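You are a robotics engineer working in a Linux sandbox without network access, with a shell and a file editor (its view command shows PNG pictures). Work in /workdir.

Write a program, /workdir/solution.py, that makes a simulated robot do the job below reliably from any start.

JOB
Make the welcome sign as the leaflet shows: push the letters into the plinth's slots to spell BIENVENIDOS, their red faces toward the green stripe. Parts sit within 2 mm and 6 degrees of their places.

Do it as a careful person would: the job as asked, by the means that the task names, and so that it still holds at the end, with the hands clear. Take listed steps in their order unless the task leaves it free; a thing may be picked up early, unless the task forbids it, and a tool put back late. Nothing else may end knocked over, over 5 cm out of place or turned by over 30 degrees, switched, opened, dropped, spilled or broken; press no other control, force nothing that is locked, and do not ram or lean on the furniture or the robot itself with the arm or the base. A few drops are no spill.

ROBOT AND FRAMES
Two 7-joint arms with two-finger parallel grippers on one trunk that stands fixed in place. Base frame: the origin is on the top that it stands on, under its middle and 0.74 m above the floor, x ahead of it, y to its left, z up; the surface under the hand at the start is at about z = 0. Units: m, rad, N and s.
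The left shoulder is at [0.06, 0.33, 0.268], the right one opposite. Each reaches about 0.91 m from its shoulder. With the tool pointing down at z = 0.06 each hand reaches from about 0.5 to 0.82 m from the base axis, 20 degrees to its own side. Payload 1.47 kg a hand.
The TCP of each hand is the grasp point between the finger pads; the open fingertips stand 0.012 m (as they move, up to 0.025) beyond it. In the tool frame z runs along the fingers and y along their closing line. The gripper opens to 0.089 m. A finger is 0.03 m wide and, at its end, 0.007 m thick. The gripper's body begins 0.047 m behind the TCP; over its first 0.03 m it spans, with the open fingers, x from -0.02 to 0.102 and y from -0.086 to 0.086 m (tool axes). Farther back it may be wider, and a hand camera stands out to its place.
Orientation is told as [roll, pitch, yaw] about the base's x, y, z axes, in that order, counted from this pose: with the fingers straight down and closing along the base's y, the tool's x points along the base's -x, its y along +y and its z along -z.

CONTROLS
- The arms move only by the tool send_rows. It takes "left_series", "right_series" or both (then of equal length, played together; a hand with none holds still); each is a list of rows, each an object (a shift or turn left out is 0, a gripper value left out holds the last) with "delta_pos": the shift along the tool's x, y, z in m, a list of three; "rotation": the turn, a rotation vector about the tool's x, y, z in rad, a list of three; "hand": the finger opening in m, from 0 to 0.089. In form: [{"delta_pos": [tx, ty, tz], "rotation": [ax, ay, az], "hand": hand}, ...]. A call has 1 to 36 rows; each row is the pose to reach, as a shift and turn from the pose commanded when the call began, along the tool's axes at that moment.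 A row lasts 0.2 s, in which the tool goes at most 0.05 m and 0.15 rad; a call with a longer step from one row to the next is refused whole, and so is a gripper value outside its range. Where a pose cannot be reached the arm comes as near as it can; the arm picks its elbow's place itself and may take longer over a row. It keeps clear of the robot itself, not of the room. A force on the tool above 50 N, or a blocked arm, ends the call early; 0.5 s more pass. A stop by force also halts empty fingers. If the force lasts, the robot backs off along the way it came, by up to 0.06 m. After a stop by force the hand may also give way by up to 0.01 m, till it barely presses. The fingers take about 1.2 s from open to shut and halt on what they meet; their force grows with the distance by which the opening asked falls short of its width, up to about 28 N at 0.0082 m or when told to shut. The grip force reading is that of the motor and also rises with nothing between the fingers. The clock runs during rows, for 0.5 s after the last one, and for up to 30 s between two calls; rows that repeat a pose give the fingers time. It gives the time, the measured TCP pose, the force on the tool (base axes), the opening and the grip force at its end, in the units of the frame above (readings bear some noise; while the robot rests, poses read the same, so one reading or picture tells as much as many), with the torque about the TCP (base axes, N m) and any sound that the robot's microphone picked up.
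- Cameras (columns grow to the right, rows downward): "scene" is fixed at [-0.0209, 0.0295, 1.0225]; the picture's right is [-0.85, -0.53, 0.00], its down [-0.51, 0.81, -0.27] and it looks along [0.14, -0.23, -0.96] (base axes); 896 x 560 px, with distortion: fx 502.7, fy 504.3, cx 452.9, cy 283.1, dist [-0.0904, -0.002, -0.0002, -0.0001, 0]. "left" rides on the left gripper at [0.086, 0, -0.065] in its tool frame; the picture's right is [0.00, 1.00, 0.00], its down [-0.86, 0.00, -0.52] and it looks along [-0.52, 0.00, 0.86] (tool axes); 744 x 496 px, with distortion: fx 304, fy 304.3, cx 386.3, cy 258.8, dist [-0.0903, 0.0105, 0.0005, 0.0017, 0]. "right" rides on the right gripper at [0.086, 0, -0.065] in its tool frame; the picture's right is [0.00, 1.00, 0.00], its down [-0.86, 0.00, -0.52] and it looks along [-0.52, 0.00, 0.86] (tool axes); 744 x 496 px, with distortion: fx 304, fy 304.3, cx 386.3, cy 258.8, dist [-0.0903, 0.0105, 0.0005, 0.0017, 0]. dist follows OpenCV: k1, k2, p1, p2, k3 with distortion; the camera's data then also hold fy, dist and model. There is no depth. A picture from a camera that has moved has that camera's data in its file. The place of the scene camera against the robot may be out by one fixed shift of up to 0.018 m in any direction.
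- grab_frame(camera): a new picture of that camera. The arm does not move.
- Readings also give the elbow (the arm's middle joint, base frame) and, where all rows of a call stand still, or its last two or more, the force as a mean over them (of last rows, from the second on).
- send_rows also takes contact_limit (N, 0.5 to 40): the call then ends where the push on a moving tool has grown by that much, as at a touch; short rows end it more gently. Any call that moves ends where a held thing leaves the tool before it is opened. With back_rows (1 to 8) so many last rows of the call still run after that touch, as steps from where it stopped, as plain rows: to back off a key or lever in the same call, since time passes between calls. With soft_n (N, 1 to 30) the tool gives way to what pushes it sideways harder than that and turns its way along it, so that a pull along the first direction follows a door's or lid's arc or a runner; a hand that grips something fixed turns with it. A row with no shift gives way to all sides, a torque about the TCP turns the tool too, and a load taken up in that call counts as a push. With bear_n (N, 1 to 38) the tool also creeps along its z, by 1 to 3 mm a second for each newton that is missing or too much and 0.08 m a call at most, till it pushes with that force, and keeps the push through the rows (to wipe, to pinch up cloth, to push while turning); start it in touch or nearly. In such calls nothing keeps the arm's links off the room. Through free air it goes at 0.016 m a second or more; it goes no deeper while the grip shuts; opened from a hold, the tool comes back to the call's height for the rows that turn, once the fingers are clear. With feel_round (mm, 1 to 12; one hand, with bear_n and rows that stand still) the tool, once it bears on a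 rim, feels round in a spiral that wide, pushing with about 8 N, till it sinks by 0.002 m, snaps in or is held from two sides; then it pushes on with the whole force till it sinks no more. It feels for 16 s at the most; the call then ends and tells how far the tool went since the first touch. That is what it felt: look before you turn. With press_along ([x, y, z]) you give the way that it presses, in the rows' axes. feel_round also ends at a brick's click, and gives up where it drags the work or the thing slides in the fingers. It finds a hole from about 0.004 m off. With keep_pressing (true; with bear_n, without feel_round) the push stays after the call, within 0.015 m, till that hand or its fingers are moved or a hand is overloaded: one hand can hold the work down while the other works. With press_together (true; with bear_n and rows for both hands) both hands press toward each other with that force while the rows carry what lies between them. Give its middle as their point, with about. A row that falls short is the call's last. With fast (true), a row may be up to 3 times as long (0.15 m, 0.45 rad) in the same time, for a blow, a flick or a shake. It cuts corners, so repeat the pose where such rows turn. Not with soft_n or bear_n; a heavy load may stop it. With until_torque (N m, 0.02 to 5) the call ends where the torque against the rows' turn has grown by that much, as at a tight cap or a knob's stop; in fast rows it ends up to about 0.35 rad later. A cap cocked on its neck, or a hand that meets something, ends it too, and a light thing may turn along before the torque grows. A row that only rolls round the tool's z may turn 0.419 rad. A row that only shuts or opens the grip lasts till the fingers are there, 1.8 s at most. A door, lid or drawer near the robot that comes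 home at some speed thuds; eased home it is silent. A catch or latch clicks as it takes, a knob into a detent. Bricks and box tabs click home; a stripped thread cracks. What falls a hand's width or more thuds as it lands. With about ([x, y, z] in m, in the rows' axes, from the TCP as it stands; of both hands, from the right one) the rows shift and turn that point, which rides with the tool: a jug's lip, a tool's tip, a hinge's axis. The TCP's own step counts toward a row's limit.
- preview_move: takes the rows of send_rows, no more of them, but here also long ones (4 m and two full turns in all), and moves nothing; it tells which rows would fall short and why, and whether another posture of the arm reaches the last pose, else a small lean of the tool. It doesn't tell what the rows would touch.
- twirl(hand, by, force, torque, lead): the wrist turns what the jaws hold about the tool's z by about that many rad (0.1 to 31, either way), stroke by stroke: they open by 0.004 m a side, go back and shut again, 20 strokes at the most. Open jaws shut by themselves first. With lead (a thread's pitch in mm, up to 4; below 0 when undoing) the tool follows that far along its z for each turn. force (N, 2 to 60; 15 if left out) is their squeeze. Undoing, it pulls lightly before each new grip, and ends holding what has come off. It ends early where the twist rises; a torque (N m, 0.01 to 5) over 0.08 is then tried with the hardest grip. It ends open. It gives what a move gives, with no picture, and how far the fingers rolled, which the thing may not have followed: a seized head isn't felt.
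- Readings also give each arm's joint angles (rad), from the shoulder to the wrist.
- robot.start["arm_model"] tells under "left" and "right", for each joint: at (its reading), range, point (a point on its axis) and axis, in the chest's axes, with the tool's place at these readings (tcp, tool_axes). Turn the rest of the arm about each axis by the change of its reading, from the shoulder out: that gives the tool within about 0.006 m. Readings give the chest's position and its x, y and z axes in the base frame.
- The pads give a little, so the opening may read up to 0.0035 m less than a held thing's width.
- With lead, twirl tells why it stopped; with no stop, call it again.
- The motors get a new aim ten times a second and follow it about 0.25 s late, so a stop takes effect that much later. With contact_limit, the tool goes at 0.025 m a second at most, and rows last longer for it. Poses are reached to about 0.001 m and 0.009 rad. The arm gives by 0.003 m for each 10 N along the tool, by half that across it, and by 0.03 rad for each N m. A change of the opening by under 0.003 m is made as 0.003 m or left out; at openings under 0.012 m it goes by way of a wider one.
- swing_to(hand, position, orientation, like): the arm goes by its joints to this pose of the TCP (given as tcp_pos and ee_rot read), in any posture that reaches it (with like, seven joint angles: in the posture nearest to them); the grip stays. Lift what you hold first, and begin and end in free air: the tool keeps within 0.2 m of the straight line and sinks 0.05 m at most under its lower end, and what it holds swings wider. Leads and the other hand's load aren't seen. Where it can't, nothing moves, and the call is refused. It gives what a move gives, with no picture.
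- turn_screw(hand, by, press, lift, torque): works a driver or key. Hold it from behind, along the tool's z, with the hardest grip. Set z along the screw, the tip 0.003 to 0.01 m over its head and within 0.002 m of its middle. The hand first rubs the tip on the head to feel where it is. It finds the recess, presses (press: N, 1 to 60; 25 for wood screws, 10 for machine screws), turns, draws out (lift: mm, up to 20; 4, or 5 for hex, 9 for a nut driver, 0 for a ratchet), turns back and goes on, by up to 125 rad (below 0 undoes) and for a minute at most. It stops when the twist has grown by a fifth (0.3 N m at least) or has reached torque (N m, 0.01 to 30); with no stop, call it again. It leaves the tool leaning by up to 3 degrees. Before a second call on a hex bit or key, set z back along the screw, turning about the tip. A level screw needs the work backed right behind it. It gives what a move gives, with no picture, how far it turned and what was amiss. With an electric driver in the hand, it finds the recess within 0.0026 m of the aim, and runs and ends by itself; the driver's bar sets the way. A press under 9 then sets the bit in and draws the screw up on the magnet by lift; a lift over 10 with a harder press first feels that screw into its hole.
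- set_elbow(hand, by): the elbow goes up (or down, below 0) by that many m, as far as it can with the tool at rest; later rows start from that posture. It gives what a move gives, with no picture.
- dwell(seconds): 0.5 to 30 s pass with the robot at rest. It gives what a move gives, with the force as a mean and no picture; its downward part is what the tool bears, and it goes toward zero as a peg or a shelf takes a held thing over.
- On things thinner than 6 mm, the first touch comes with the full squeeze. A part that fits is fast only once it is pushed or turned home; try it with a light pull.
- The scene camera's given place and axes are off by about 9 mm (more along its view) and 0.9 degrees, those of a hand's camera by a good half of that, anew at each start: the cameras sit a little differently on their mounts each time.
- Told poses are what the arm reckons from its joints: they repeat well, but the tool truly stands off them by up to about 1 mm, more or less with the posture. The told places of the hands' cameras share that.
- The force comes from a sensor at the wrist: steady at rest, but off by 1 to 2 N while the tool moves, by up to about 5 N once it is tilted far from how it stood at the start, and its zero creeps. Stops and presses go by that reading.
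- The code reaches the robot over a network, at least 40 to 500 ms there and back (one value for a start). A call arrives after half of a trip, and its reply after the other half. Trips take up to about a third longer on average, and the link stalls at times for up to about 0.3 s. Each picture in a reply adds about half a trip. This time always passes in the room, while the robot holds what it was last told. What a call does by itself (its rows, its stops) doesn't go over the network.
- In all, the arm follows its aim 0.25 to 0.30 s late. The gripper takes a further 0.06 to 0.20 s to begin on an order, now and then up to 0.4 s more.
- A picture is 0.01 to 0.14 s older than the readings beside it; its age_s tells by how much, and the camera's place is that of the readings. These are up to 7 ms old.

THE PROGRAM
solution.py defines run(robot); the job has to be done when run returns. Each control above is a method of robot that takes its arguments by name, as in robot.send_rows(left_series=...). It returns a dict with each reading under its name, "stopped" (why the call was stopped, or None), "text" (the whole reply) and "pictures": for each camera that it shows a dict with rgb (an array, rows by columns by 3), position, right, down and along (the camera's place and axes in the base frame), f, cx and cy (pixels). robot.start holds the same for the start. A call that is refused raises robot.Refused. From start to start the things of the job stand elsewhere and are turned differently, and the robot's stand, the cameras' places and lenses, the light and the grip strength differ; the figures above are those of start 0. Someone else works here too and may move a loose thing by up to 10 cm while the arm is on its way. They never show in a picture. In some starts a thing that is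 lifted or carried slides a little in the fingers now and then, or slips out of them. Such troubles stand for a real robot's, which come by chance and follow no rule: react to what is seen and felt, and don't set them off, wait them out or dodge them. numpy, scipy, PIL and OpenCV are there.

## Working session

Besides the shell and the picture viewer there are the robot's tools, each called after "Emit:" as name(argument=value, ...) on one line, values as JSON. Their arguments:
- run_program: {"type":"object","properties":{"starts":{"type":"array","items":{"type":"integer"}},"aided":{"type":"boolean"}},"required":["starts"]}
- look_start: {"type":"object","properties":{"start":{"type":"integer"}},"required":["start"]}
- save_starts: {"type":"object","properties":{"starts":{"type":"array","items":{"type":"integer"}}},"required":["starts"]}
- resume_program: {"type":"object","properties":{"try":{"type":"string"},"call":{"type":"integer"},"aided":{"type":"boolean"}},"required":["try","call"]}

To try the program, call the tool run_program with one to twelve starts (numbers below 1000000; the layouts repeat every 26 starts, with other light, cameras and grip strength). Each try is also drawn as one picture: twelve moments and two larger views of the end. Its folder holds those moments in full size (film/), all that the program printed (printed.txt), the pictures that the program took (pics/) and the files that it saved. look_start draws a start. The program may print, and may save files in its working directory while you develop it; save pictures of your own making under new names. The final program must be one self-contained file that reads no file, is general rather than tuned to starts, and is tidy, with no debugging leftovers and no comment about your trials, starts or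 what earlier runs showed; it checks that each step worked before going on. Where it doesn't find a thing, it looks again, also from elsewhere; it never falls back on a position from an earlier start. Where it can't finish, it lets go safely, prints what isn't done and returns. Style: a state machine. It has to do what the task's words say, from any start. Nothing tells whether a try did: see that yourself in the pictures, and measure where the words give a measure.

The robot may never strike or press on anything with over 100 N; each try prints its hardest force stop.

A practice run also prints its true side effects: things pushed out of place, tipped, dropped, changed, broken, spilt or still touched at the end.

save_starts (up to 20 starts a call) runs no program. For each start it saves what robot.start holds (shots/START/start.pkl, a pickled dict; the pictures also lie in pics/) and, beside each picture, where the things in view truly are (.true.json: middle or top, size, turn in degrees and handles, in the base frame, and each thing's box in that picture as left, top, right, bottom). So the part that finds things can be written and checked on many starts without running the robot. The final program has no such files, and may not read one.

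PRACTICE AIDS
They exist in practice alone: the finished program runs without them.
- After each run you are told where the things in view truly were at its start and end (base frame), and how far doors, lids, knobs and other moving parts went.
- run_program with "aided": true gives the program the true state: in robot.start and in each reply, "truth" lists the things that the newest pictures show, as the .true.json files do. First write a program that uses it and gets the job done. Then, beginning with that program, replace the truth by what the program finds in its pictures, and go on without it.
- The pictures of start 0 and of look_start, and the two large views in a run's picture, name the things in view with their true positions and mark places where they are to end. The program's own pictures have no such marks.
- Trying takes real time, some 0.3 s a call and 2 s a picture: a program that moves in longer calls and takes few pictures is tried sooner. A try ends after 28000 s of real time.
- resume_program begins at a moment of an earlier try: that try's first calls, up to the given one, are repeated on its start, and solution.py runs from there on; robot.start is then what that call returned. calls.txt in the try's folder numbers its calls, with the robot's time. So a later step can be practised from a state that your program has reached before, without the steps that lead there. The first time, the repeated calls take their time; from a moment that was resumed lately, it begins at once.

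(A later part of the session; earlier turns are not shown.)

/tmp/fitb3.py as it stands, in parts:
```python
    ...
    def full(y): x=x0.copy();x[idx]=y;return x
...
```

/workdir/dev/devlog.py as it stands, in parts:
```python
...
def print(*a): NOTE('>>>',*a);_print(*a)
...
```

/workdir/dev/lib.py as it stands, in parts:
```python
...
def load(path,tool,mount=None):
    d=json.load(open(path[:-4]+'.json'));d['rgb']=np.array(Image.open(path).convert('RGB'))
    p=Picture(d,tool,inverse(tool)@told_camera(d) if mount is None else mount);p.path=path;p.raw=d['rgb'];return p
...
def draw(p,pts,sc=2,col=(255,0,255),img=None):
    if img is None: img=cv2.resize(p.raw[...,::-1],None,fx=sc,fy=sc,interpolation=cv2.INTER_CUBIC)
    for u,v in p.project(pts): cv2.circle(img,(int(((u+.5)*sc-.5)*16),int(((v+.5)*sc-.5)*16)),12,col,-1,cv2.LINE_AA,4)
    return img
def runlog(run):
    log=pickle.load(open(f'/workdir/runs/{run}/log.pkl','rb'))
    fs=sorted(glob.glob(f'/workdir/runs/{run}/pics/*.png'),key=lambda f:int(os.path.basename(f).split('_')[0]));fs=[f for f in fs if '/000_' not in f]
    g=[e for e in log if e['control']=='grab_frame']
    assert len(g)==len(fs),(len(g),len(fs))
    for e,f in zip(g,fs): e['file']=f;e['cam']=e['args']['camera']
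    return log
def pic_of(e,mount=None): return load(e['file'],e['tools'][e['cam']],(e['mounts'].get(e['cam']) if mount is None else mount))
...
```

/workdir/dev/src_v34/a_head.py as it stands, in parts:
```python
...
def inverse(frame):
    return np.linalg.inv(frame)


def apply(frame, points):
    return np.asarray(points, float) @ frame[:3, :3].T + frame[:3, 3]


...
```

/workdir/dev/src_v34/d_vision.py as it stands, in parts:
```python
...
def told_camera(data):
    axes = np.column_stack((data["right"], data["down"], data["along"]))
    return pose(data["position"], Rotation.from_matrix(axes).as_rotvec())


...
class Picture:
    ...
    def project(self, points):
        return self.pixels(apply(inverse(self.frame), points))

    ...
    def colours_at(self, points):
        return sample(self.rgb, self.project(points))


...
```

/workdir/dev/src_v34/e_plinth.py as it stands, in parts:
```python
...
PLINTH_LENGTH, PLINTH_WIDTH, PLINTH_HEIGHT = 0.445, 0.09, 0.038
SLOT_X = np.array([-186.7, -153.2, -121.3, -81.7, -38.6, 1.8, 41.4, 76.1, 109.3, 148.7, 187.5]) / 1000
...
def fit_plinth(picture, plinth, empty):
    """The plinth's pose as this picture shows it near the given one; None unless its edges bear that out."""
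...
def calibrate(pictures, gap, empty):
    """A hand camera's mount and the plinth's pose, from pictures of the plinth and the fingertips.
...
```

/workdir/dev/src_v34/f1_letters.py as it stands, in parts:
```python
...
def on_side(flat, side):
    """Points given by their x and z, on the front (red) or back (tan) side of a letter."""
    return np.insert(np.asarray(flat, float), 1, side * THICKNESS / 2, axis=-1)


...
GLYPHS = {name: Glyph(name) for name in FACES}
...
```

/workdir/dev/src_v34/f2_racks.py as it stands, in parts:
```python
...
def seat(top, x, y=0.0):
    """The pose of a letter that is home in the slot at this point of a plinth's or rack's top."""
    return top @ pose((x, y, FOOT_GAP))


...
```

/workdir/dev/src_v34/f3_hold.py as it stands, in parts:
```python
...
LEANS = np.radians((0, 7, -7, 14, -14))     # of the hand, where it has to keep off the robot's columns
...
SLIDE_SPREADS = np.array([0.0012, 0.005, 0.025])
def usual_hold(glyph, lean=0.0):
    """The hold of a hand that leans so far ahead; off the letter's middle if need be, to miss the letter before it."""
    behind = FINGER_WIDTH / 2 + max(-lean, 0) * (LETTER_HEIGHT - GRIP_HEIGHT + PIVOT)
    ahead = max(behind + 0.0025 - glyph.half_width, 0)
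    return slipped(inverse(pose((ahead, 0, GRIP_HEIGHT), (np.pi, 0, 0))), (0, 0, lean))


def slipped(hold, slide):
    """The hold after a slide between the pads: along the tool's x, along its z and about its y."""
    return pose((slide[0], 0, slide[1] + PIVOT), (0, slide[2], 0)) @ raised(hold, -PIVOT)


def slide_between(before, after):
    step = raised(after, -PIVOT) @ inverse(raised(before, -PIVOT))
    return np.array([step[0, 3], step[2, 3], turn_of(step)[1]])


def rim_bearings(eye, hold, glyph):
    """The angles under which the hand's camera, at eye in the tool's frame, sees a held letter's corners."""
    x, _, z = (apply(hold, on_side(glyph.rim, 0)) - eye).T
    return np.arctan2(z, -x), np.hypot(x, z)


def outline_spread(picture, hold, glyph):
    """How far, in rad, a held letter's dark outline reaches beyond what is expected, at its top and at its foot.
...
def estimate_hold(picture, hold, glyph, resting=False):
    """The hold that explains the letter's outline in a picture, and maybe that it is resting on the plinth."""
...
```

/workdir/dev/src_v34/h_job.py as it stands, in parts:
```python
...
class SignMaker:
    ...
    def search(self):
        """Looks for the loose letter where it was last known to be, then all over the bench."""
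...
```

```bash
mkdir -p /tmp/w; cat > /tmp/w/a158.py <<'EOF'
exec(open('/workdir/dev/lib.py').read())
def told_mount():
    L=runlog('032_start18');e=[e for e in L if e['control']=='grab_frame' and e['cam']=='right'][0]
    return inverse(e['tools']['right'])@told_camera(json.load(open(e['file'][:-4]+'.json')))
TM=told_mount()
def P(run,n,cam='right',mount=None):
    f=f'/workdir/runs/{run}/pics/{n:03d}_{cam}.png'
    tool=told_camera(json.load(open(f[:-4]+'.json')))@inverse(TM)
    return load(f,tool,mount)
if __name__=='__main__':
    print(TM)
    R='034_start158'
    ps=[P(R,n) for n in (25,29,32)]
    mount,plinth=calibrate(ps,0.03,list(range(11)))
    pickle.dump((mount,plinth),open('/tmp/w/c158.pkl','wb'))
    for name,k,a,b in (('V',4,212,217),('E',5,240,244),('N',6,269,274)):
        g=GLYPHS[name]
        pa,pb=P(R,a,mount=mount),P(R,b,mount=mount)
        lean=np.arcsin(pa.tool[:3,2]@plinth[:3,0])
        print(name,'lean',np.degrees(lean))
        pl=fit_plinth(pb,plinth,list(range(k,11)))
        for p,rest in ((pa,False),(pb,True)):
            hold=usual_hold(g,LEANS[abs(abs(LEANS)-abs(lean)).argmin()]*(1))
            print(' tool in slot',apply(inverse(seat(pl,SLOT_X[k])),p.tool[:3,3])*1000,'spread',outline_spread(p,hold,g)*125)
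            h=estimate_hold(p,hold,g,rest)
            print(' slide',slide_between(hold,h)*(1000,1000,57.3))
EOF
cd /workdir; python3 /tmp/w/a158.py 2>&1 | cut -c1-200
```

```text
[[-0.0001 -0.8565 -0.5161  0.0859]
 [ 1.     -0.0001 -0.      0.0006]
 [-0.     -0.5161  0.8565 -0.0649]
 [ 0.      0.      0.      1.    ]]
   note calibrate 377
V lean -7.240866003183334
   note fit_plinth 178 17 [-0.0007  0.0011 -0.0016]
 tool in slot [  2.7433 -21.6887 141.6435] spread [-0.3467 -0.0959]
 slide [-0.2635  0.4886 -0.134 ]
 tool in slot [  2.3375 -22.31    62.5398] spread [-0.3771 -0.0487]
 slide [-0.1061  0.2378 -0.0263]
E lean -0.28970696649368166
   note fit_plinth 231 28 [-0.0007  0.0012 -0.001 ]
 tool in slot [  2.0271 -22.0619 141.5358] spread [-0.3183 -0.1218]
 slide [-0.2349  0.4103 -0.2263]
 tool in slot [  2.5136 -21.8639  62.5573] spread [-0.2373 -0.091 ]
 slide [-0.0173  0.0671 -0.1935]
N lean -7.098856516142546
   note fit_plinth 227 25 [-0.0008  0.0008 -0.001 ]
 tool in slot [  2.7591 -21.5943 141.6108] spread [-4.7813  1.274 ]
 slide [-0.9022  5.7808 -0.6724]
 tool in slot [  2.5481 -22.169   67.2174] spread [-4.7904  1.291 ]
 slide [-0.5823  4.9791 -0.4442]
```

```bash
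cat > /tmp/w/b158.py <<'EOF'
exec(open('/tmp/w/a158.py').read().split("if __name__")[0])
mount,plinth=pickle.load(open('/tmp/w/c158.pkl','rb'));R='034_start158'
tiles=[]
for name,n,lean,rest in (('N',189,7,True),('V',217,7,True),('N',269,7,False),('N',274,7,True)):
    g=GLYPHS[name];p=P(R,n,mount=mount)
    pl=plinth;lean=-np.round(np.degrees(np.arcsin(p.tool[:3,2]@plinth[:3,0]))/7)*7
    hold=usual_hold(g,np.radians(lean));h=estimate_hold(p,hold,g,rest)
    print(name,n,lean,outline_spread(p,hold,g)*125,slide_between(hold,h)*(1000,1000,57.3))
    p.raw=(255*(p.raw/255.)**0.5).astype(np.uint8)
    img=draw(p,apply(p.tool@h,on_side(g.rim,-1)),3,(255,0,255))
    tiles.append(img[3*200:3*480,3*335:3*460])
cv2.imwrite('/tmp/w/z.png',np.hstack(tiles))
EOF
cd /workdir; python3 /tmp/w/b158.py 2>&1 | cut -c1-200
```

```text
N 189 0.0 [-0.2602  0.182 ] [ 0.2527 -0.0556  0.0364]
V 217 7.0 [-0.3771 -0.0487] [-0.1061  0.2378 -0.0263]
N 269 7.0 [-4.7813  1.274 ] [-0.9022  5.7808 -0.6724]
N 274 7.0 [-4.7904  1.291 ] [-0.5823  4.9791 -0.4442]
```

View /tmp/w/z.png

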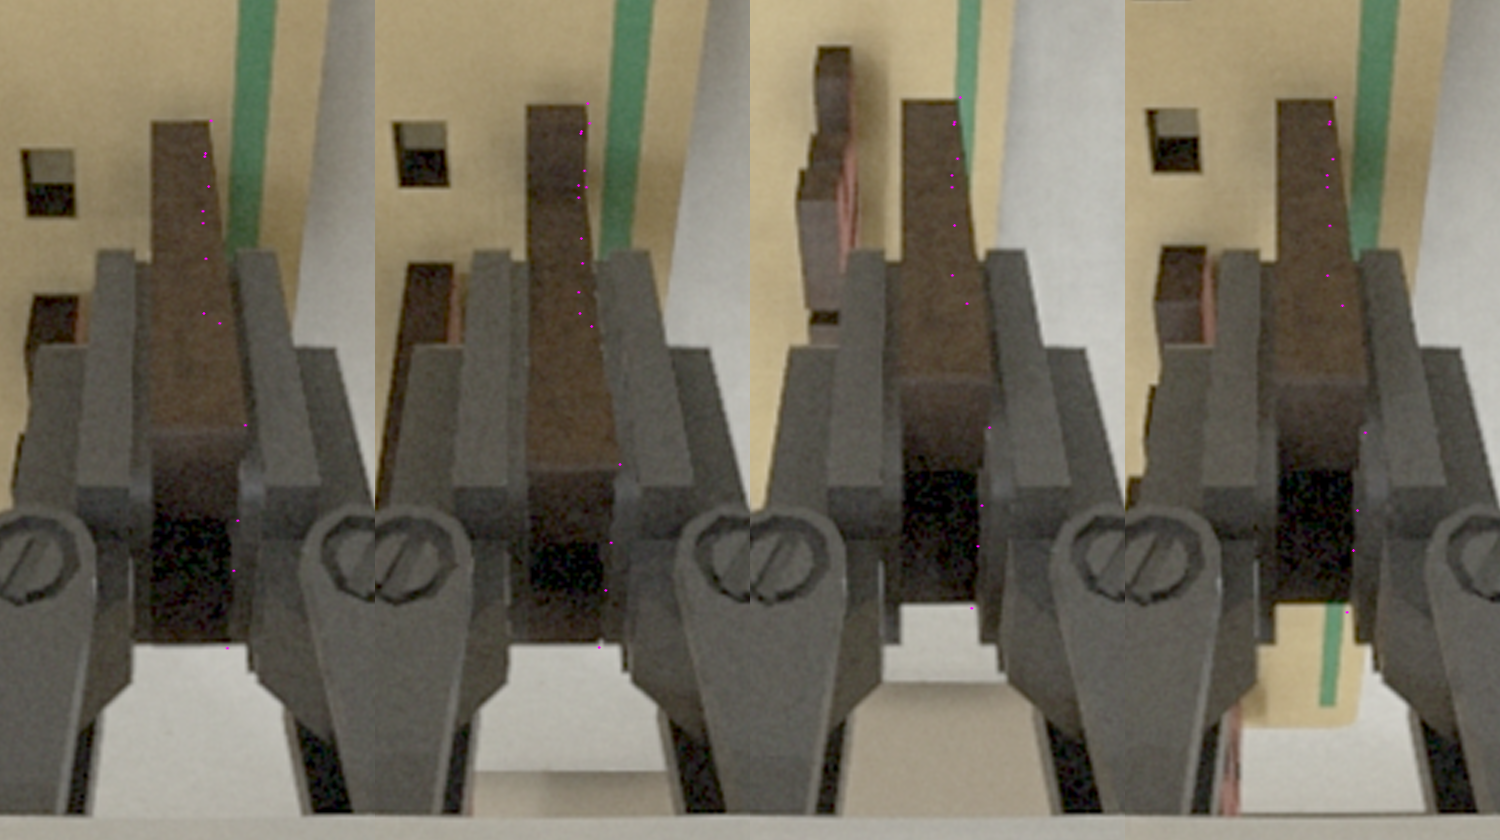

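```bash
cat > /tmp/w/c158.py <<'EOF'
exec(open('/tmp/w/a158.py').read().split("if __name__")[0])
mount,plinth=pickle.load(open('/tmp/w/c158.pkl','rb'));R='034_start158'
g=GLYPHS['N'];p=P(R,274,mount=mount);hold=usual_hold(g,np.radians(7));sp=outline_spread(p,hold,g)
def outline(s):
    c=rim_bearings(mount[:3,3],slipped(hold,s),g)[0];return np.array([-c.min(),c.max()])
def err(s,corner=True):
    h=slipped(hold,s)
    e=list((outline(s)-outline(np.zeros(3))-sp)*125)
    e.append((apply(p.tool@h,on_side(g.rim,0))[:,2].min()-PLINTH_HEIGHT)*1000)
    v=p.project(apply(p.tool@h,np.array([[g.half_width,0,0.061]])))[0,1]
    e.append((v-327.7)*0.3*corner)
    return np.array(e)
r=least_squares(err,(0,0.005,0),x_scale=SLIDE_SPREADS);print(r.x*(1000,1000,57.3),r.fun)
for t in range(-30,31,5):
    r=least_squares(lambda s:err((s[0],s[1],np.radians(t)),False),(0,0.005),x_scale=SLIDE_SPREADS[:2]);s=(*r.x,np.radians(t))
    tab=apply(slipped(hold,s),(0,0,-0.012))-apply(hold,(0,0,-0.012))
    print(t,r.x*1000,err(s).round(2),'tab',(tab*1000).round(1))
EOF
cd /workdir; python3 /tmp/w/c158.py 2>&1 | cut -c1-200
python3 - <<'EOF'
import glob,re
from collections import Counter
C=Counter()
for f in sorted(glob.glob('/workdir/runs/0[1-3]*/notes.txt')):
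    T=open(f).read().split('\n');hold=None;tries=[];name=None;sp=None
    for l in T:
        s=l.strip()
        if s.startswith('choose'): name=s.split()[1]
        if s.startswith('spread'): sp=s
        if s.startswith('hold'): hold=s;tries=[]
        if s.startswith('short'): tries.append(s.split()[1])
        if s.startswith('seated'):
            C[len(tries)]+=1
            if len(tries)>1: print(f.split('/')[3],name,sp,hold,tries,s[:30])
print(C)
EOF
```

```text
[ 1.6172  4.4813 -6.3852] [ 0.2186  0.0946 -0.122  -0.0458]
-30 [6.7809 3.2145] [ -5.9   -5.16   3.88 -18.52] tab [-15.3   0.    0.1]
-25 [6.565  3.0822] [ -4.06  -3.28   2.73 -15.18] tab [-12.    0.    1.3]
-20 [5.7342 3.2397] [ -2.49  -1.86   1.68 -11.34] tab [-9.2  0.   2.5]
-15 [4.465  3.5873] [-1.22 -0.84  0.81 -7.23] tab [-6.8  0.   3.5]
-10 [2.9012 4.0675] [-0.27 -0.18  0.18 -3.05] tab [-4.6  0.   4.3]
-5 [1.1559 4.6543] [ 0.33  0.2  -0.21  1.04] tab [-2.6  0.   4.9]
0 [-0.6847  5.3443] [ 0.59  0.34 -0.36  4.89] tab [-0.7  0.   5.3]
5 [-1.9355  5.3287] [ 0.83  0.45 -0.49  8.61] tab [1.8 0.  4.7]
10 [-3.1787  5.4144] [ 0.72  0.38 -0.41 11.99] tab [4.2 0.  3.9]
15 [-4.5903  5.6932] [ 0.32  0.18 -0.18 15.02] tab [6.3 0.  2.9]
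20 [-7.4775  6.5501] [ 0.02  0.01 -0.01 18.1 ] tab [6.8 0.  2.2]
25 [-10.3289   7.5817] [-0.61 -0.32  0.31 20.6 ] tab [7.2 0.  1.4]
30 [-12.546    9.3253] [-0.23 -0.15  0.15 21.85] tab [8.1 0.  1. ]
023_start110 I spread [-2.1  2.8] hold [1.2398 1.357  2.1444] ['11.4', '11.3', '11.6', '11.4', '11.3', '11.6'] seated 11.6 [-0.0466 -0.1597]
023_start110 I spread [-2.4  1.4] hold [1.2231 4.1701 2.3726] ['11.1', '11.4', '11.3', '11.3', '11.4', '11.5'] seated 11.5 [-0.2197 -1.452 ]
023_start110 I spread [-0.2  2.3] hold [ 1.7679 -0.1867  3.0969] ['11.0', '11.0', '11.1', '11.3', '11.3', '11.4'] seated 11.4 [-0.0891 -1.3724]
023_start110 I spread [0.1 0.3] hold [ 1.9845 -0.3188  3.4279] ['11.1', '11.0', '10.8', '11.2', '11.0', '10.5'] seated 10.5 [ 0.4588 -0.6837]
023_start110 I spread [0.3 0.4] hold [ 2.2689 -0.5815  3.9938] ['11.8', '12.0', '11.7', '11.7', '11.3', '11.4'] seated 11.4 [ 0.1469 -1.0493]
023_start110 I spread [-1.2  1.3] hold [2.0734 1.5762 4.0192] ['11.1', '11.2', '11.0', '11.1', '11.6', '11.7'] seated 11.7 [-0.2822 -1.5168]
023_start116 I spread [0.2 2.1] hold [ 0.9764 -0.8754  3.2883] ['13.1', '13.0', '13.0', '12.9', '13.0', '13.3'] seated 13.3 [ 0.3344 -1.2586]
023_start116 N spread [-3.9  1.4] hold [-0.5525  4.3666 -0.4028] ['11.3', '9.2'] seated -0.2 [-0.2165 -0.3643]
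023_start116 I spread [0.2 2.3] hold [ 1.1169 -0.0964  3.5656] ['11.3', '11.0', '11.1', '11.3', '11.2', '11.1'] seated 11.1 [ 0.3118 -0.6565]
023_start116 I spread [ 0.3 -0.2] hold [ 0.8866 -0.2335  3.5447] ['11.0', '11.1', '10.7', '11.1', '11.0', '10.8'] seated 10.7 [-0.2724 -0.3087]
023_start116 I spread [-2.3  2.6] hold [1.8534 1.0487 1.8257] ['11.2', '11.4', '9.6'] seated 0.4 [ 1.8291 -0.1675]
023_start116 D spread [-0.   2.3] hold [ 1.5249 -0.3767  4.0845] ['11.2', '11.5', '11.1', '11.3', '11.7', '11.6'] seated 11.6 [ 0.0601 -2.4239]
023_start116 D spread [0.7 0.3] hold [ 1.6722 -0.4104  4.4698] ['11.0', '11.0', '10.9', '11.3', '11.1', '10.9'] seated 10.9 [-0.0429 -0.159 ]
023_start116 D spread [ 0.8 -0.2] hold [ 1.0394 -2.5288 -0.114 ] ['11.1', '11.3', '-0.1'] seated -0.2 [1.9328 0.3092]
023_start116 S spread [0.3 0.3] hold [ 0.3599 -0.3473  0.2339] ['11.7', '11.5', '0.4'] seated 0.2 [ 0.7929 -0.0431]
023_start130 I spread [ 0.5 -0.2] hold [ 0.389  -0.844   2.0714] ['11.5', '11.1', '9.8'] seated 0.3 [ 1.5274 -0.2252]
023_start130 I spread [0.1 2.4] hold [ 1.39   -0.535   3.6238] ['11.8', '17.3', '15.0', '16.7', '11.9', '11.6'] seated 11.6 [ 0.6139 -1.3299]
023_start130 I spread [0.  0.6] hold [ 1.8399 -0.6756  4.2519] ['11.4', '11.4', '11.1', '11.2', '11.0', '11.2'] seated 11.2 [ 0.5387 -0.8815]
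023_start131 I spread [-1.   2.3] hold [1.2912 0.6372 2.0241] ['11.3', '11.2', '11.1', '11.1', '11.1', '11.5'] seated 11.5 [ 0.1719 -1.2518]
023_start131 I spread [ 0.1 -0.5] hold [2.3823 0.8068 1.9387] ['11.2', '11.4', '11.2', '11.4', '11.5', '11.3'] seated 11.3 [ 0.381  -1.6001]
023_start131 I spread [-0.8  2.2] hold [ 1.7196 -0.0289  2.1038] ['11.3', '11.4', '11.2', '11.3', '11.3', '11.2'] seated 11.2 [ 0.1147 -0.9912]
023_start131 I spread [-0.3  0.4] hold [ 2.2676 -0.1239  2.2701] ['11.4', '11.3', '11.2', '11.3', '11.2', '11.2'] seated 11.2 [ 0.3961 -0.3604]
023_start131 I spread [-0.1 -0.2] hold [2.0547 0.0173 2.0085] ['11.2', '11.1', '11.3', '11.2', '11.3', '11.2'] seated 11.2 [ 0.1447 -0.5176]
023_start131 I spread [-1.9  3.4] hold [1.4595 1.1327 3.6668] ['11.4', '11.1', '11.0', '11.4', '11.6', '11.3'] seated 11.3 [ 0.1134 -0.626 ]
023_start131 I spread [-0.2 -0. ] hold [1.6606 1.8455 3.1472] ['12.0', '12.0', '12.0', '11.9', '12.4', '12.3'] seated 12.3 [-0.1757 -1.0967]
023_start131 I spread [-1.1  0.5] hold [1.9278 2.6832 3.0414] ['11.2', '11.0', '11.1', '11.1', '11.1', '11.0'] seated 11.0 [ 0.8252 -0.5527]
023_start131 I spread [-3.2  3.6] hold [1.5889 1.5969 2.5185] ['11.4', '11.3', '11.1', '11.3', '11.2', '11.0'] seated 11.0 [-0.9861 -0.6398]
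023_start131 I spread [-0.2  0.1] hold [1.9065 1.4765 2.4716] ['11.4', '11.3', '11.2', '11.4', '11.2', '11.2'] seated 11.2 [-0.2222 -0.0763]
023_start131 I spread [-0.   0.2] hold [2.1211 1.4067 2.6308] ['11.1', '11.3', '11.3', '11.3', '11.4', '11.3'] seated 11.3 [-0.0437 -1.2346]
023_start131 I spread [-0.7  2.9] hold [ 2.3367 -0.765   4.0657] ['11.1', '11.1', '11.2', '11.2', '11.6', '11.6'] seated 11.6 [-0.4542 -1.2452]
023_start131 I spread [-0.4 -0.5] hold [ 2.2228 -0.6635  3.2284] ['11.2', '11.2', '11.2', '11.3', '11.2', '11.4'] seated 11.4 [-0.431  -1.4097]
023_start131 I spread [-0.1  0.5] hold [ 2.8787 -0.9897  3.5202] ['11.3', '11.1', '11.2', '11.4', '11.6', '11.6'] seated 11.6 [-0.5235 -1.3078]
023_start131 I spread [-1.7  2.7] hold [2.0608 1.2728 2.3738] ['11.6', '11.2', '11.2', '11.3', '11.5', '11.4'] seated 11.4 [-0.1146 -1.0192]
023_start131 I spread [-0.1  0.4] hold [2.3515 1.2404 2.7364] ['11.2', '11.2', '11.1', '11.3', '11.6', '11.0'] seated 10.9 [ 0.0766 -0.283 ]
023_start131 I spread [ 0.1 -0.2] hold [2.2918 1.1232 2.5802] ['11.1', '11.2', '11.1', '11.4', '11.6', '11.0'] seated 11.0 [ 0.2711 -0.2787]
023_start133 S spread [-0.2  0.2] hold [ 0.6002  0.5287 -0.129 ] ['11.3', '0.2'] seated 0.1 [0.6952 0.4032]
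024_start131 N spread [ 7.  -1.9] hold [-0.0631 -4.29    0.0074] ['11.4', '0.1'] seated -0.0 [ 1.1532 -0.0106]
024_start131 I spread [-2.6  1. ] hold [ 0.8464  2.0143 -0.267 ] ['11.4', '11.4', '0.1'] seated 0.1 [0.812  0.0045]
024_start131 D spread [-0.8  0.3] hold [0.742  0.4108 0.1667] ['11.2', '-0.1'] seated -0.1 [ 0.7478 -0.0148]
024_start136 N spread [ 0.2 -0.1] hold [-0.1538 -0.219  -0.1613] ['11.4', '10.3'] seated 0.1 [-0.3279  0.0232]
024_start138 N spread [-0.7  0.1] hold [-0.0046  0.2904  0.0742] ['11.3', '-0.1'] seated -0.2 [ 1.0106 -0.1123]
024_start138 N spread [-3.1  0.6] hold [-0.9037  2.9114 -0.3826] ['11.0', '11.0', '0.5'] seated -0.3 [ 1.093 -0.237]
024_start138 O spread [-0.9  0.1] hold [ 0.005   0.1573 -0.2649] ['11.4', '11.2', '-0.2'] seated -0.3 [ 0.7906 -0.2487]
027_start143 N spread [-11.6   6.5] hold [ 1.3852 12.5779  7.155 ] ['11.3', '-0.1'] seated -0.2 [0.9818 0.2037]
027_start143 S spread [-5.  3.] hold [0.7686 4.9115 6.783 ] ['11.1', '11.1', '11.2', '11.1', '11.1', '-0.2'] seated -0.3 [ 1.1885 -0.3074]
027_start145 B spread [-2.7  2. ] hold [0.4843 3.8156 0.5786] ['12.9', '13.0', '13.1', '13.0', '14.1', '13.9', '13.4', '13.8'] seated 23.2 [-2.6572 -1.0322]
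027_start145 B spread [-1.8  2. ] hold [1.2346 6.0604 1.5558] ['10.7', '10.6', '10.5', '4.4'] seated 3.2 [-1.4383 -0.5782]
027_start145 N spread [-3.9  1.1] hold [ 0.0186  4.4177 -0.7783] ['11.1', '10.8', '0.6'] seated 0.5 [ 1.4262 -0.1906]
027_start145 V spread [-0.6  0. ] hold [ 0.9514 -1.0493 14.2108] ['11.3', '11.1', '9.0'] seated -0.0 [ 1.7067 -0.3379]
027_start145 E spread [-4.6  2.2] hold [1.0797 3.0743 6.9908] ['11.7', '11.6', '9.5'] seated 0.1 [ 1.4455 -0.4474]
027_start145 N spread [-1.1  0.4] hold [ 0.5956 -0.8381 -0.0621] ['11.3', '10.1'] seated -0.2 [ 1.1887 -0.1091]
027_start148 I spread [-1.1 -0.1] hold [ 0.3423 -0.3458  6.6596] ['11.3', '11.5', '9.5'] seated -0.1 [0.8864 0.0027]
027_start148 N spread [-3.8  0.8] hold [-1.1242  4.2552  6.5149] ['10.4', '10.4', '10.2', '10.4', '10.4', '10.2', '4.3'] seated 3.0 [2.252  0.2902]
027_start149 S spread [-0.5  0.1] hold [ 0.5698 -0.5978  6.6486] ['11.6', '0.1'] seated -0.1 [0.4732 0.0434]
028_start1 E spread [-0.5 -0.1] hold [ 0.2839  0.2095 -0.1341] ['11.3', '-0.0'] seated -0.1 [0.7872 0.1667]
028_start1 N spread [-1.3  0.3] hold [ 0.1318  0.624  -0.285 ] ['11.5', '0.4'] seated 0.4 [1.1083 0.1565]
028_start18 O spread [ 0.2 -0.6] hold [ 0.3197 -1.3024 -0.6687] ['11.5', '0.4'] seated 0.3 [0.4661 0.3079]
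028_start9 N spread [-4.7  1.2] hold [-0.5856  4.9421 -1.0601] ['10.8', '10.9', '0.4'] seated -0.4 [-0.2323  0.0231]
032_start18 N spread [-0.1 -0.5] hold [-0.184  -0.0123  6.8193] ['14.8', '14.6', '14.4', '14.5', '15.1', '14.4', '4.8'] seated 2.9 [0.6941 0.2894]
032_start18 O spread [-0.2 -0.2] hold [ 0.2315 -0.6506 13.908 ] ['11.4', '9.6'] seated 0.1 [0.6029 0.0989]
033_start15 N spread [-3.5  0.1] hold [-1.0111  2.9487 -1.1574] ['11.2', '11.3', '0.6'] seated 0.2 [ 1.1719 -0.0904]
033_start5 E spread [-0.8  0.2] hold [0.966  0.1428 0.    ] ['13.0', '13.3', '13.1', '15.0', '14.9', '3.9'] seated 2.5 [ 0.4704 -0.1436]
033_start5 S spread [-0.8  0.3] hold [0.509  0.4189 6.9541] ['11.4', '0.1'] seated -0.1 [-0.0638  0.081 ]
Counter({1: 495, 6: 32, 2: 14, 3: 13, 7: 2, 8: 1, 4: 1})
```

```bash
cd /workdir; python3 - <<'EOF'
import glob,re
import numpy as np
from collections import Counter,defaultdict
D=defaultdict(list)
for f in sorted(glob.glob('/workdir/runs/0[23]*/notes.txt')):
    run=f.split('/')[3]
    if run[:3] in ('020','021','022','023'): continue
    T=open(f).read().split('\n');name=None;fresh=False;cur=None
    for l in T:
        s=l.strip()
        if s.startswith('choose'): name=s.split()[1];fresh=True;opt=re.search(r"\('(\w)', (-?\d+)",s).groups()
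        if s.startswith('== GATHER'): fresh=False
        if s.startswith('spread'): sp=s
        if s.startswith('hold') and fresh:
            v=np.array(re.findall(r'-?\d+\.?\d*(?:e-?\d+)?',s),float);fresh=False
            cur=[run,opt,v,sp,[]];D[name].append(cur)
        if s.startswith('short') and cur: cur[4].append(s.split()[1])
        if s.startswith('seated'): cur=None
for k,v in D.items():
    big=[c for c in v if c[2][1]>1.5]
    print(k,len(v),len(big))
    for c in big: print('   ',c[0],c[1],c[2].round(1),c[3],len(c[4]))
EOF
```

```text
Traceback (most recent call last):
  File "<stdin>", line 11, in <module>
AttributeError: 'NoneType' object has no attribute 'groups'
```

```bash
cd /workdir; cat > /tmp/w/slips.py <<'EOF'
import glob,re,sys
import numpy as np
from collections import Counter,defaultdict
D=defaultdict(list)
for f in sorted(glob.glob('/workdir/runs/%s/notes.txt'%sys.argv[1])):
    run=f.split('/')[3]
    if run[:3] in ('020','021','022','023'): continue
    T=open(f).read().split('\n');name=None;fresh=False;cur=None
    for l in T:
        s=l.strip()
        if s.startswith('choose'):
            name=s.split()[1];fresh=True;m=re.search(r"\('(\w)', (-?\d+)",s);opt=m.groups() if m else s[9:22]
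        if s.startswith('== GATHER'): fresh=False
        if s.startswith('spread'): sp=s
        if s.startswith('hold') and fresh:
            v=np.array(re.findall(r'-?\d+\.?\d*(?:e-?\d+)?',s),float);fresh=False
            cur=[run,opt,v,sp,[]];D[name].append(cur)
        if s.startswith('short') and cur: cur[4].append(s.split()[1])
        if s.startswith('seated'): cur=None
for k,v in D.items():
    big=[c for c in v if c[2][1]>1.5]
    print(k,len(v),len(big))
    for c in big: print('   ',c[0],c[1],c[2].round(1),c[3],len(c[4]))
EOF
python3 /tmp/w/slips.py '0[23]*'
```

```text
B 23 5
    024_start138 right [('righ [1.1 5.6 1.2] spread [-5.7  4.1] 1
    026_start148 right [('righ [1.2 1.9 0.2] spread [-2.6  1.7] 1
    027_start143 ('r', '0') [1.8 3.2 0.5] spread [-4.   2.8] 1
    027_start145 ('r', '0') [0.5 3.8 0.6] spread [-2.7  2. ] 8
    028_start18 ('r', '7') [ 2.  18.9  7.5] spread [-18.3   9.4] 1
I 44 3
    024_start131 right [('left [-0.1  2.6 -0.8] spread [-3.1  1. ] 1
    024_start131 right [('righ [ 0.8  2.  -0.3] spread [-2.6  1. ] 3
    033_start15 ('r', '0') [-0.5 31.6 -0.9] spread [-27.4  11.1] 1
E 48 6
    024_start110 right [('righ [ 0.8  2.4 -0.1] spread [-2.2  1.4] 1
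    024_start138 right [('righ [ 0.8  2.2 -0.2] spread [-2.5  0.9] 1
    024_start139 right [('left [0.4 1.8 0. ] spread [-2.3  1.4] 1
    027_start145 ('l', '7') [1.1 3.1 7. ] spread [-4.6  2.2] 3
    027_start148 ('r', '0') [-0.1  4.  -0.1] spread [-4.4  1.9] 1
    032_start18 ('r', '0') [0.7 3.5 0. ] spread [-4.6  2.5] 1
N 44 7
    024_start138 right [('righ [-0.9  2.9 -0.4] spread [-3.1  0.6] 3
    027_start143 ('r', '7') [ 1.4 12.6  7.2] spread [-11.6   6.5] 2
    027_start145 ('r', '0') [ 0.   4.4 -0.8] spread [-3.9  1.1] 3
    027_start148 ('r', '7') [-1.1  4.3  6.5] spread [-3.8  0.8] 7
    028_start9 ('r', '0') [-0.6  4.9 -1.1] spread [-4.7  1.2] 3
    033_start15 ('r', '0') [-1.   2.9 -1.2] spread [-3.5  0.1] 3
    033_start5 ('r', '7') [-0.1  2.   6.9] spread [-1.9  0.9] 1
V 23 1
    024_start138 right [('left [ 0.3  4.4 -0. ] spread [-4.3  2.3] 1
D 22 2
    028_start9 ('r', '0') [0.3 3.5 0. ] spread [-3.9  1.9] 1
    033_start5 ('r', '0') [0.6 2.1 0.1] spread [-2.7  1.1] 1
O 17 2
    027_start143 ('r', '7') [0.3 3.3 6.7] spread [-3.8  1.5] 1
    027_start148 ('r', '14') [ 1.2  5.9 14.2] spread [-7.   4.3] 1
S 21 6
    024_start110 right [('righ [-0.4  2.9 -0.3] spread [-2.6  1.2] 1
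    024_start131 right [('righ [ 0.2  7.4 -0.2] spread [-6.9  3.9] 1
    024_start138 right [('left [ 0.4  4.7 -0.3] spread [-5.4  2.5] 1
    024_start139 right [('left [-2.4  6.1 -3. ] spread [-4.5  0.3] 1
    027_start143 ('r', '7') [0.8 4.9 6.8] spread [-5.  3.] 6
    032_start18 ('r', '0') [-0.2  5.7 -0.1] spread [-5.1  2.3] 1
```

```bash
cd /workdir; cat dev/devlog.py | head -60; cat > /tmp/w/collect.py <<'EOF'
exec(open('/workdir/dev/lib.py').read())
import re
def NOTE(*a): pass
out=[]
for f in sorted(glob.glob('/workdir/runs/0[23]*/notes.txt')):
    run=f.split('/')[3]
    if run[:3] in ('020','021','022','023') or not os.path.exists(f.replace('notes.txt','log.pkl')): continue
    try: L=runlog(run)
    except Exception as ex: print(run,'skip',str(ex)[:40]);continue
    T=open(f).read().split('\n');state=None;cur=None
    for l in T:
        s=l.strip()
        if s.startswith('=='): state=s[3:]
        m=re.match(r'#(\d+) ',s)
        if m and state=='GAUGE' and 'grab_frame' in s:
            e=[x for x in L[int(m.group(1))-2:int(m.group(1))+1] if x['control']=='grab_frame']
            if e and 'job' in e[0] and e[0]['job'].get('hold') is not None:
                cur=dict(run=run,e=e[0],short=[],seated=None);out.append(cur)
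        if s.startswith('short') and cur: cur['short'].append(float(s.split()[1]))
        if s.startswith('seated') and cur: cur['seated']=[float(x) for x in re.findall(r'-?\d+\.?\d*',s)];cur=None
print(len(out),out[-1]['e']['job'].keys())
pickle.dump(out,open('/tmp/w/gauges.pkl','wb'))
from collections import Counter
print(sorted(Counter((round(c['short'][-1]*2)/2) for c in out if c['short']).items()))
print(sorted(Counter((round(s*5)/5) for c in out for s in c['short'][:-1]).items()))
EOF
python3 /tmp/w/collect.py 2>&1 | tail -8 | cut -c1-600
```

```text
import pickle as _pk, time as _tm, traceback as _tb
np.set_printoptions(precision=4, suppress=True, linewidth=220)
_LOG=[];TRUTH={};_OUT=[]
def NOTE(*a): _OUT.append(' '.join(map(str,a)))
_print=print
def print(*a): NOTE('>>>',*a);_print(*a)
_call=Cell.call
def _logged(self, control, **a):
    try: r=_call(self, control, **a)
    except Setback as e:
        NOTE('   !!',e);_LOG.append(dict(control=control,args=a,refused=str(e)));raise
    if 'truth' in r: TRUTH['now']=r['truth']
    e=dict(control=control,args=a,reply={k:v for k,v in r.items() if k!='pictures'},tools={h:self.arms[h].tool for h in HANDS},joints={h:self.arms[h].joints for h in HANDS},gaps={h:self.arms[h].gap for h in HANDS},mounts={h:self.arms[h].mount for h in HANDS},n=len(_LOG)+1,job=_snap())
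    _LOG.append(e)
    if control=='grab_frame':
        T=self.arms[a['camera']].tool if a['camera']!='scene' else np.eye(4)
        near=[t for t in r.get('truth',[]) if 'letter' in t['name'] and np.linalg.norm(np.array(t['centre'])-apply(T,(0,0,0.032)))<0.03]
        NOTE(f"   #{len(_LOG)} pic {a['camera']}", *[(t['name'][11:],'in tool',(apply(inverse(T),t['centre'])*1000).round(1),t['tilt']) for t in near])
    elif control=='dwell': pass
    elif control=='preview_move':
        NOTE(f"   #{len(_LOG)} preview {r['text'][:200]}")
    else:
        h=a.get('hand') or ('left' if 'left_series' in a else 'right')
        extra=[l[:120] for l in r['text'].split('\n') if not l.startswith(('left_','right_','clock','chest','head','pictures','truth','stopped')) and 'joints allow' not in l]
        mm=lambda v:' '.join('%.1f'%(x*1000) for x in v)
        NOTE(f"   #{len(_LOG)} {r['clock']} {control[:5]} {h[0]} [{mm(r[h+'_tcp_pos'])}] [{' '.join('%.1f'%x for x in np.degrees(r[h+'_ee_rot']))}] F{r[h+'_force']} g{r[h+'_finger_gap']*1000:.1f}", f"q{np.round(r[h+'_joint angles'],1).tolist()}".replace(' ','') if control=='swing_to' else '', ' '.join(f'{k[:4]}={v}' for k,v in a.items() if k in('contact_limit','bear_n','feel_round','soft_n')), (r['stopped'] or '').split(': ',1)[-1].split(';')[0][:70], *extra)
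    return r
Cell.call=_logged
_JOB=[]
def _snap():
    if not _JOB: return {}
    j=_JOB[0];return dict(plinth=j.plinth,filled=11-len(j.empty),empty=list(j.empty),hold=j.hold,letter=j.letter and j.letter.glyph.name,racks=list(j.racks),stock=[(l.glyph.name,l.place) for l in j.stock],easel=j.space.far_side,leaflet=j.space.leaflet and tuple(j.space.leaflet),place=j.letter and j.letter.place)
def run(robot):
    try:
        _JOB.append(SignMaker(robot))
        if '_run' in globals(): _run(_JOB[0])
        else: _JOB[0].run()
    except Exception: print(_tb.format_exc())
    _pk.dump(_LOG,open('log.pkl','wb'));open('notes.txt','w').write('\n'.join(_OUT)+'\n')
    _print('filled',11-len(_JOB[0].empty),'calls',len(_LOG),'clock',_JOB[0].cell.readings['clock'])
def down(x,y,z,yaw,pitch=0,roll=0): return tool_pose((x,y,z),np.radians([roll,pitch,yaw]))
def _truth_near(p):
    T=[t for t in TRUTH.get('now',[]) if 'letter' in t['name']]
    if not T: return None
    t=min(T,key=lambda t:np.linalg.norm(np.array(t['centre'])-p));return t['name'][11:],((p-np.array(t['centre']))*1000).round(1).tolist(),t['tilt']
_pg=SignMaker.plan_gathering
def _pg2(job,*a):
    P=job.letter.place;NOTE('   vs truth',_truth_near(apply(P,LETTER_MIDDLE)),'tilt %.0f'%np.degrees(np.arccos(np.clip(P[2,2],-1,1))));return _pg(job,*a)
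SignMaker.plan_gathering=_pg2
Traceback (most recent call last):
  File "/tmp/w/collect.py", line 21, in <module>
    print(len(out),out[-1]['e']['job'].keys())
                   ~~~^^^^
IndexError: list index out of range
```

```bash
cd /workdir; sed -i "s/'grab_frame' in s/' pic ' in s/" /tmp/w/collect.py; python3 /tmp/w/collect.py 2>&1 | tail -8 | cut -c1-700; grep -n -A32 -m1 "spread \[-3.8  0.8\]" runs/027_start148/notes.txt | cut -c1-170
```

```text
266 dict_keys(['plinth', 'filled', 'empty', 'hold', 'letter', 'racks', 'stock', 'easel', 'leaflet', 'place'])
[(-0.5, 4), (0.0, 143), (0.5, 39), (1.0, 2), (3.0, 1), (4.0, 1), (4.5, 2), (5.0, 1), (9.0, 4), (9.5, 28), (10.0, 30), (10.5, 8), (11.0, 2), (14.0, 1)]
[(10.2, 2), (10.4, 5), (10.6, 1), (10.8, 4), (11.0, 2), (11.2, 17), (11.4, 7), (11.6, 6), (12.8, 1), (13.0, 3), (13.2, 3), (13.4, 1), (14.0, 2), (14.4, 3), (14.6, 1), (14.8, 2), (15.0, 1), (15.2, 1)]
313:spread [-3.8  0.8]
314-hold [-1.1242  4.2552  6.5149]
315-   #227 377.4 send_ r [214.3 -251.4 113.0] [0.1 -6.7 87.2] F[-0.1, -0.3, 0.0] g8.8   
316-== INSERT
317-   #228 379.1 send_ r [191.6 -250.3 113.6] [0.1 -6.7 87.2] F[-0.3, -0.6, 0.0] g8.8  cont=4 
318-   #229 381.3 send_ r [191.2 -250.3 103.9] [0.2 -6.7 87.2] F[-0.6, -0.5, 0.8] g8.8  cont=5 the force on the tool changed by as much as was asked
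319-short 10.4 [-0.1328 -0.5711]
320-   #230 383.2 send_ r [191.6 -250.3 103.9] [0.3 -6.7 87.1] F[-2.1, -1.8, 9.1] g8.8  bear=10 soft=2 
321-   #231 384.1 send_ r [191.2 -251.0 108.8] [0.1 -6.7 87.2] F[-0.3, -0.4, -0.1] g8.8   
322-   #232 385.1 send_ r [191.8 -249.8 113.8] [0.1 -6.7 87.7] F[-0.3, -0.6, -0.1] g8.8  cont=4 
323-   #233 387.4 send_ r [191.5 -249.9 103.9] [0.2 -6.6 87.7] F[-0.7, -0.5, 0.6] g8.8  cont=5 the force on the tool changed by as much as was asked
324-short 10.4 [-0.4098 -0.2541]
325-   #234 389.3 send_ r [191.8 -249.9 103.9] [0.3 -6.7 87.6] F[-2.4, -1.5, 9.0] g8.8  bear=10 soft=2 
326-   #235 390.2 send_ r [190.5 -250.9 109.7] [0.1 -6.6 87.7] F[-0.4, -0.6, -0.1] g8.8   
327-   #236 391.1 send_ r [191.9 -250.4 113.1] [-0.3 -6.5 87.2] F[-0.4, -0.6, 0.1] g8.8  cont=4 
328-   #237 393.4 send_ r [191.8 -250.9 103.7] [-0.3 -6.5 87.2] F[-0.3, -0.5, 0.8] g8.8  cont=5 the force on the tool changed by as much as was asked
329-short 10.2 [0.6445 0.7235]
330-   #238 395.3 send_ r [192.1 -251.0 103.7] [-0.1 -6.5 87.2] F[-1.8, -1.5, 9.3] g8.8  bear=10 soft=2 
331-   #239 396.2 send_ r [191.7 -250.8 108.7] [-0.3 -6.5 87.2] F[-0.5, -0.7, -0.2] g8.8   
332-   #240 397.2 send_ r [191.7 -248.9 114.1] [0.1 -6.7 87.7] F[-0.3, -0.6, -0.1] g8.8  cont=4 
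333-   #241 399.3 send_ r [191.1 -249.5 103.9] [0.1 -6.6 87.6] F[-0.3, -0.7, 0.7] g8.8  cont=5 the force on the tool changed by as much as was asked
334-short 10.4 [-0.7922 -0.6004]
335-   #242 401.2 send_ r [191.4 -249.5 103.9] [0.3 -6.7 87.6] F[-2.2, -1.6, 9.2] g8.8  bear=10 soft=2 
336-   #243 402.1 send_ r [191.2 -249.4 109.3] [0.1 -6.6 87.7] F[-0.3, -0.6, 0.0] g8.8   
337-   #244 403.1 send_ r [192.2 -250.3 114.0] [0.1 -6.6 87.2] F[-0.4, -0.5, 0.0] g8.8  cont=4 
338-   #245 405.3 send_ r [191.8 -250.3 103.9] [0.2 -6.6 87.2] F[-0.6, -0.5, 0.9] g8.8  cont=5 the force on the tool changed by as much as was asked
339-short 10.4 [-0.0252  0.0277]
340-   #246 407.2 send_ r [192.0 -250.3 103.9] [0.3 -6.7 87.1] F[-2.2, -1.7, 9.3] g8.8  bear=10 soft=2 
341-   #247 408.2 send_ r [192.1 -250.6 109.5] [0.1 -6.7 87.1] F[-0.4, -0.6, -0.3] g8.8   
342-   #248 409.1 send_ r [191.1 -250.4 113.3] [-0.3 -6.5 87.7] F[-0.4, -0.4, -0.4] g8.8  cont=4 
343-   #249 411.4 send_ r [190.8 -250.8 103.7] [-0.3 -6.5 87.7] F[-0.4, -0.4, 0.7] g8.8  cont=5 the force on the tool changed by as much as was asked
344-short 10.2 [ 0.5851 -0.3817]
345-   #250 413.4 send_ r [191.1 -250.9 103.6] [-0.2 -6.5 87.7] F[-2.0, -1.5, 9.4] g8.8  bear=10 soft=2 
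```

```bash
cd /workdir; cat > /tmp/w/prof.py <<'EOF'
exec(open('/workdir/dev/lib.py').read())
def NOTE(*a): pass
G=pickle.load(open('/tmp/w/gauges.pkl','rb'))
rows={}
for c in G:
    e=c['e'];g=GLYPHS[e['job']['letter']];p=pic_of(e);hold=e['job']['hold']
    h=estimate_hold(p,hold,g,True);c['est']=h;c['slide']=slide_between(hold,h);c['spread']=outline_spread(p,hold,g)
    eye=p.mount[:3,3]
    b,d=rim_bearings(eye,h,g)
    k=np.argmax(g.rim[:,0]+g.rim[:,1])
    scan=b[k]+np.arange(-250,400)*0.0008
    arc=eye[::2]+d[k]*np.column_stack((-np.cos(scan),np.sin(scan)))
    c['profile']=np.mean([p.colours_at(apply(p.tool,on_side(arc,s))) for s in np.linspace(-0.6,0.6,9)],axis=0)
    c['dist']=d[k]
    rows.setdefault(g.name,[]).append(c)
pickle.dump(G,open('/tmp/w/gauges2.pkl','wb'))
cols=[]
for names in ('NE','IV','BDOS'):
    ims=[]
    for n in names:
        for c in sorted(rows[n],key=lambda c:c['slide'][1]):
            pr=c['profile'];im=np.clip(pr/ (2.0*np.percentile(pr[250:400,0],70)),0,1)**0.7
            im=np.repeat((im*255).astype(np.uint8)[None,::1,::-1],9,axis=0).copy()
            im[:2,250]=(0,255,0)
            if c['slide'][1]>0.0015: im[:,:10]=(0,0,255)
            if len(c['short'])>2: im[:,10:20]=(255,0,0)
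            ims.append(im[:,:560])
        ims.append(np.full((6,560,3),255,np.uint8))
    cols.append(np.vstack(ims))
H=max(len(c) for c in cols)
cv2.imwrite('/tmp/w/prof.png',np.hstack([np.pad(c,((0,H-len(c)),(0,6),(0,0))) for c in cols]))
EOF
python3 /tmp/w/prof.py 2>&1 | tail -3
```

```text
(no output)
```

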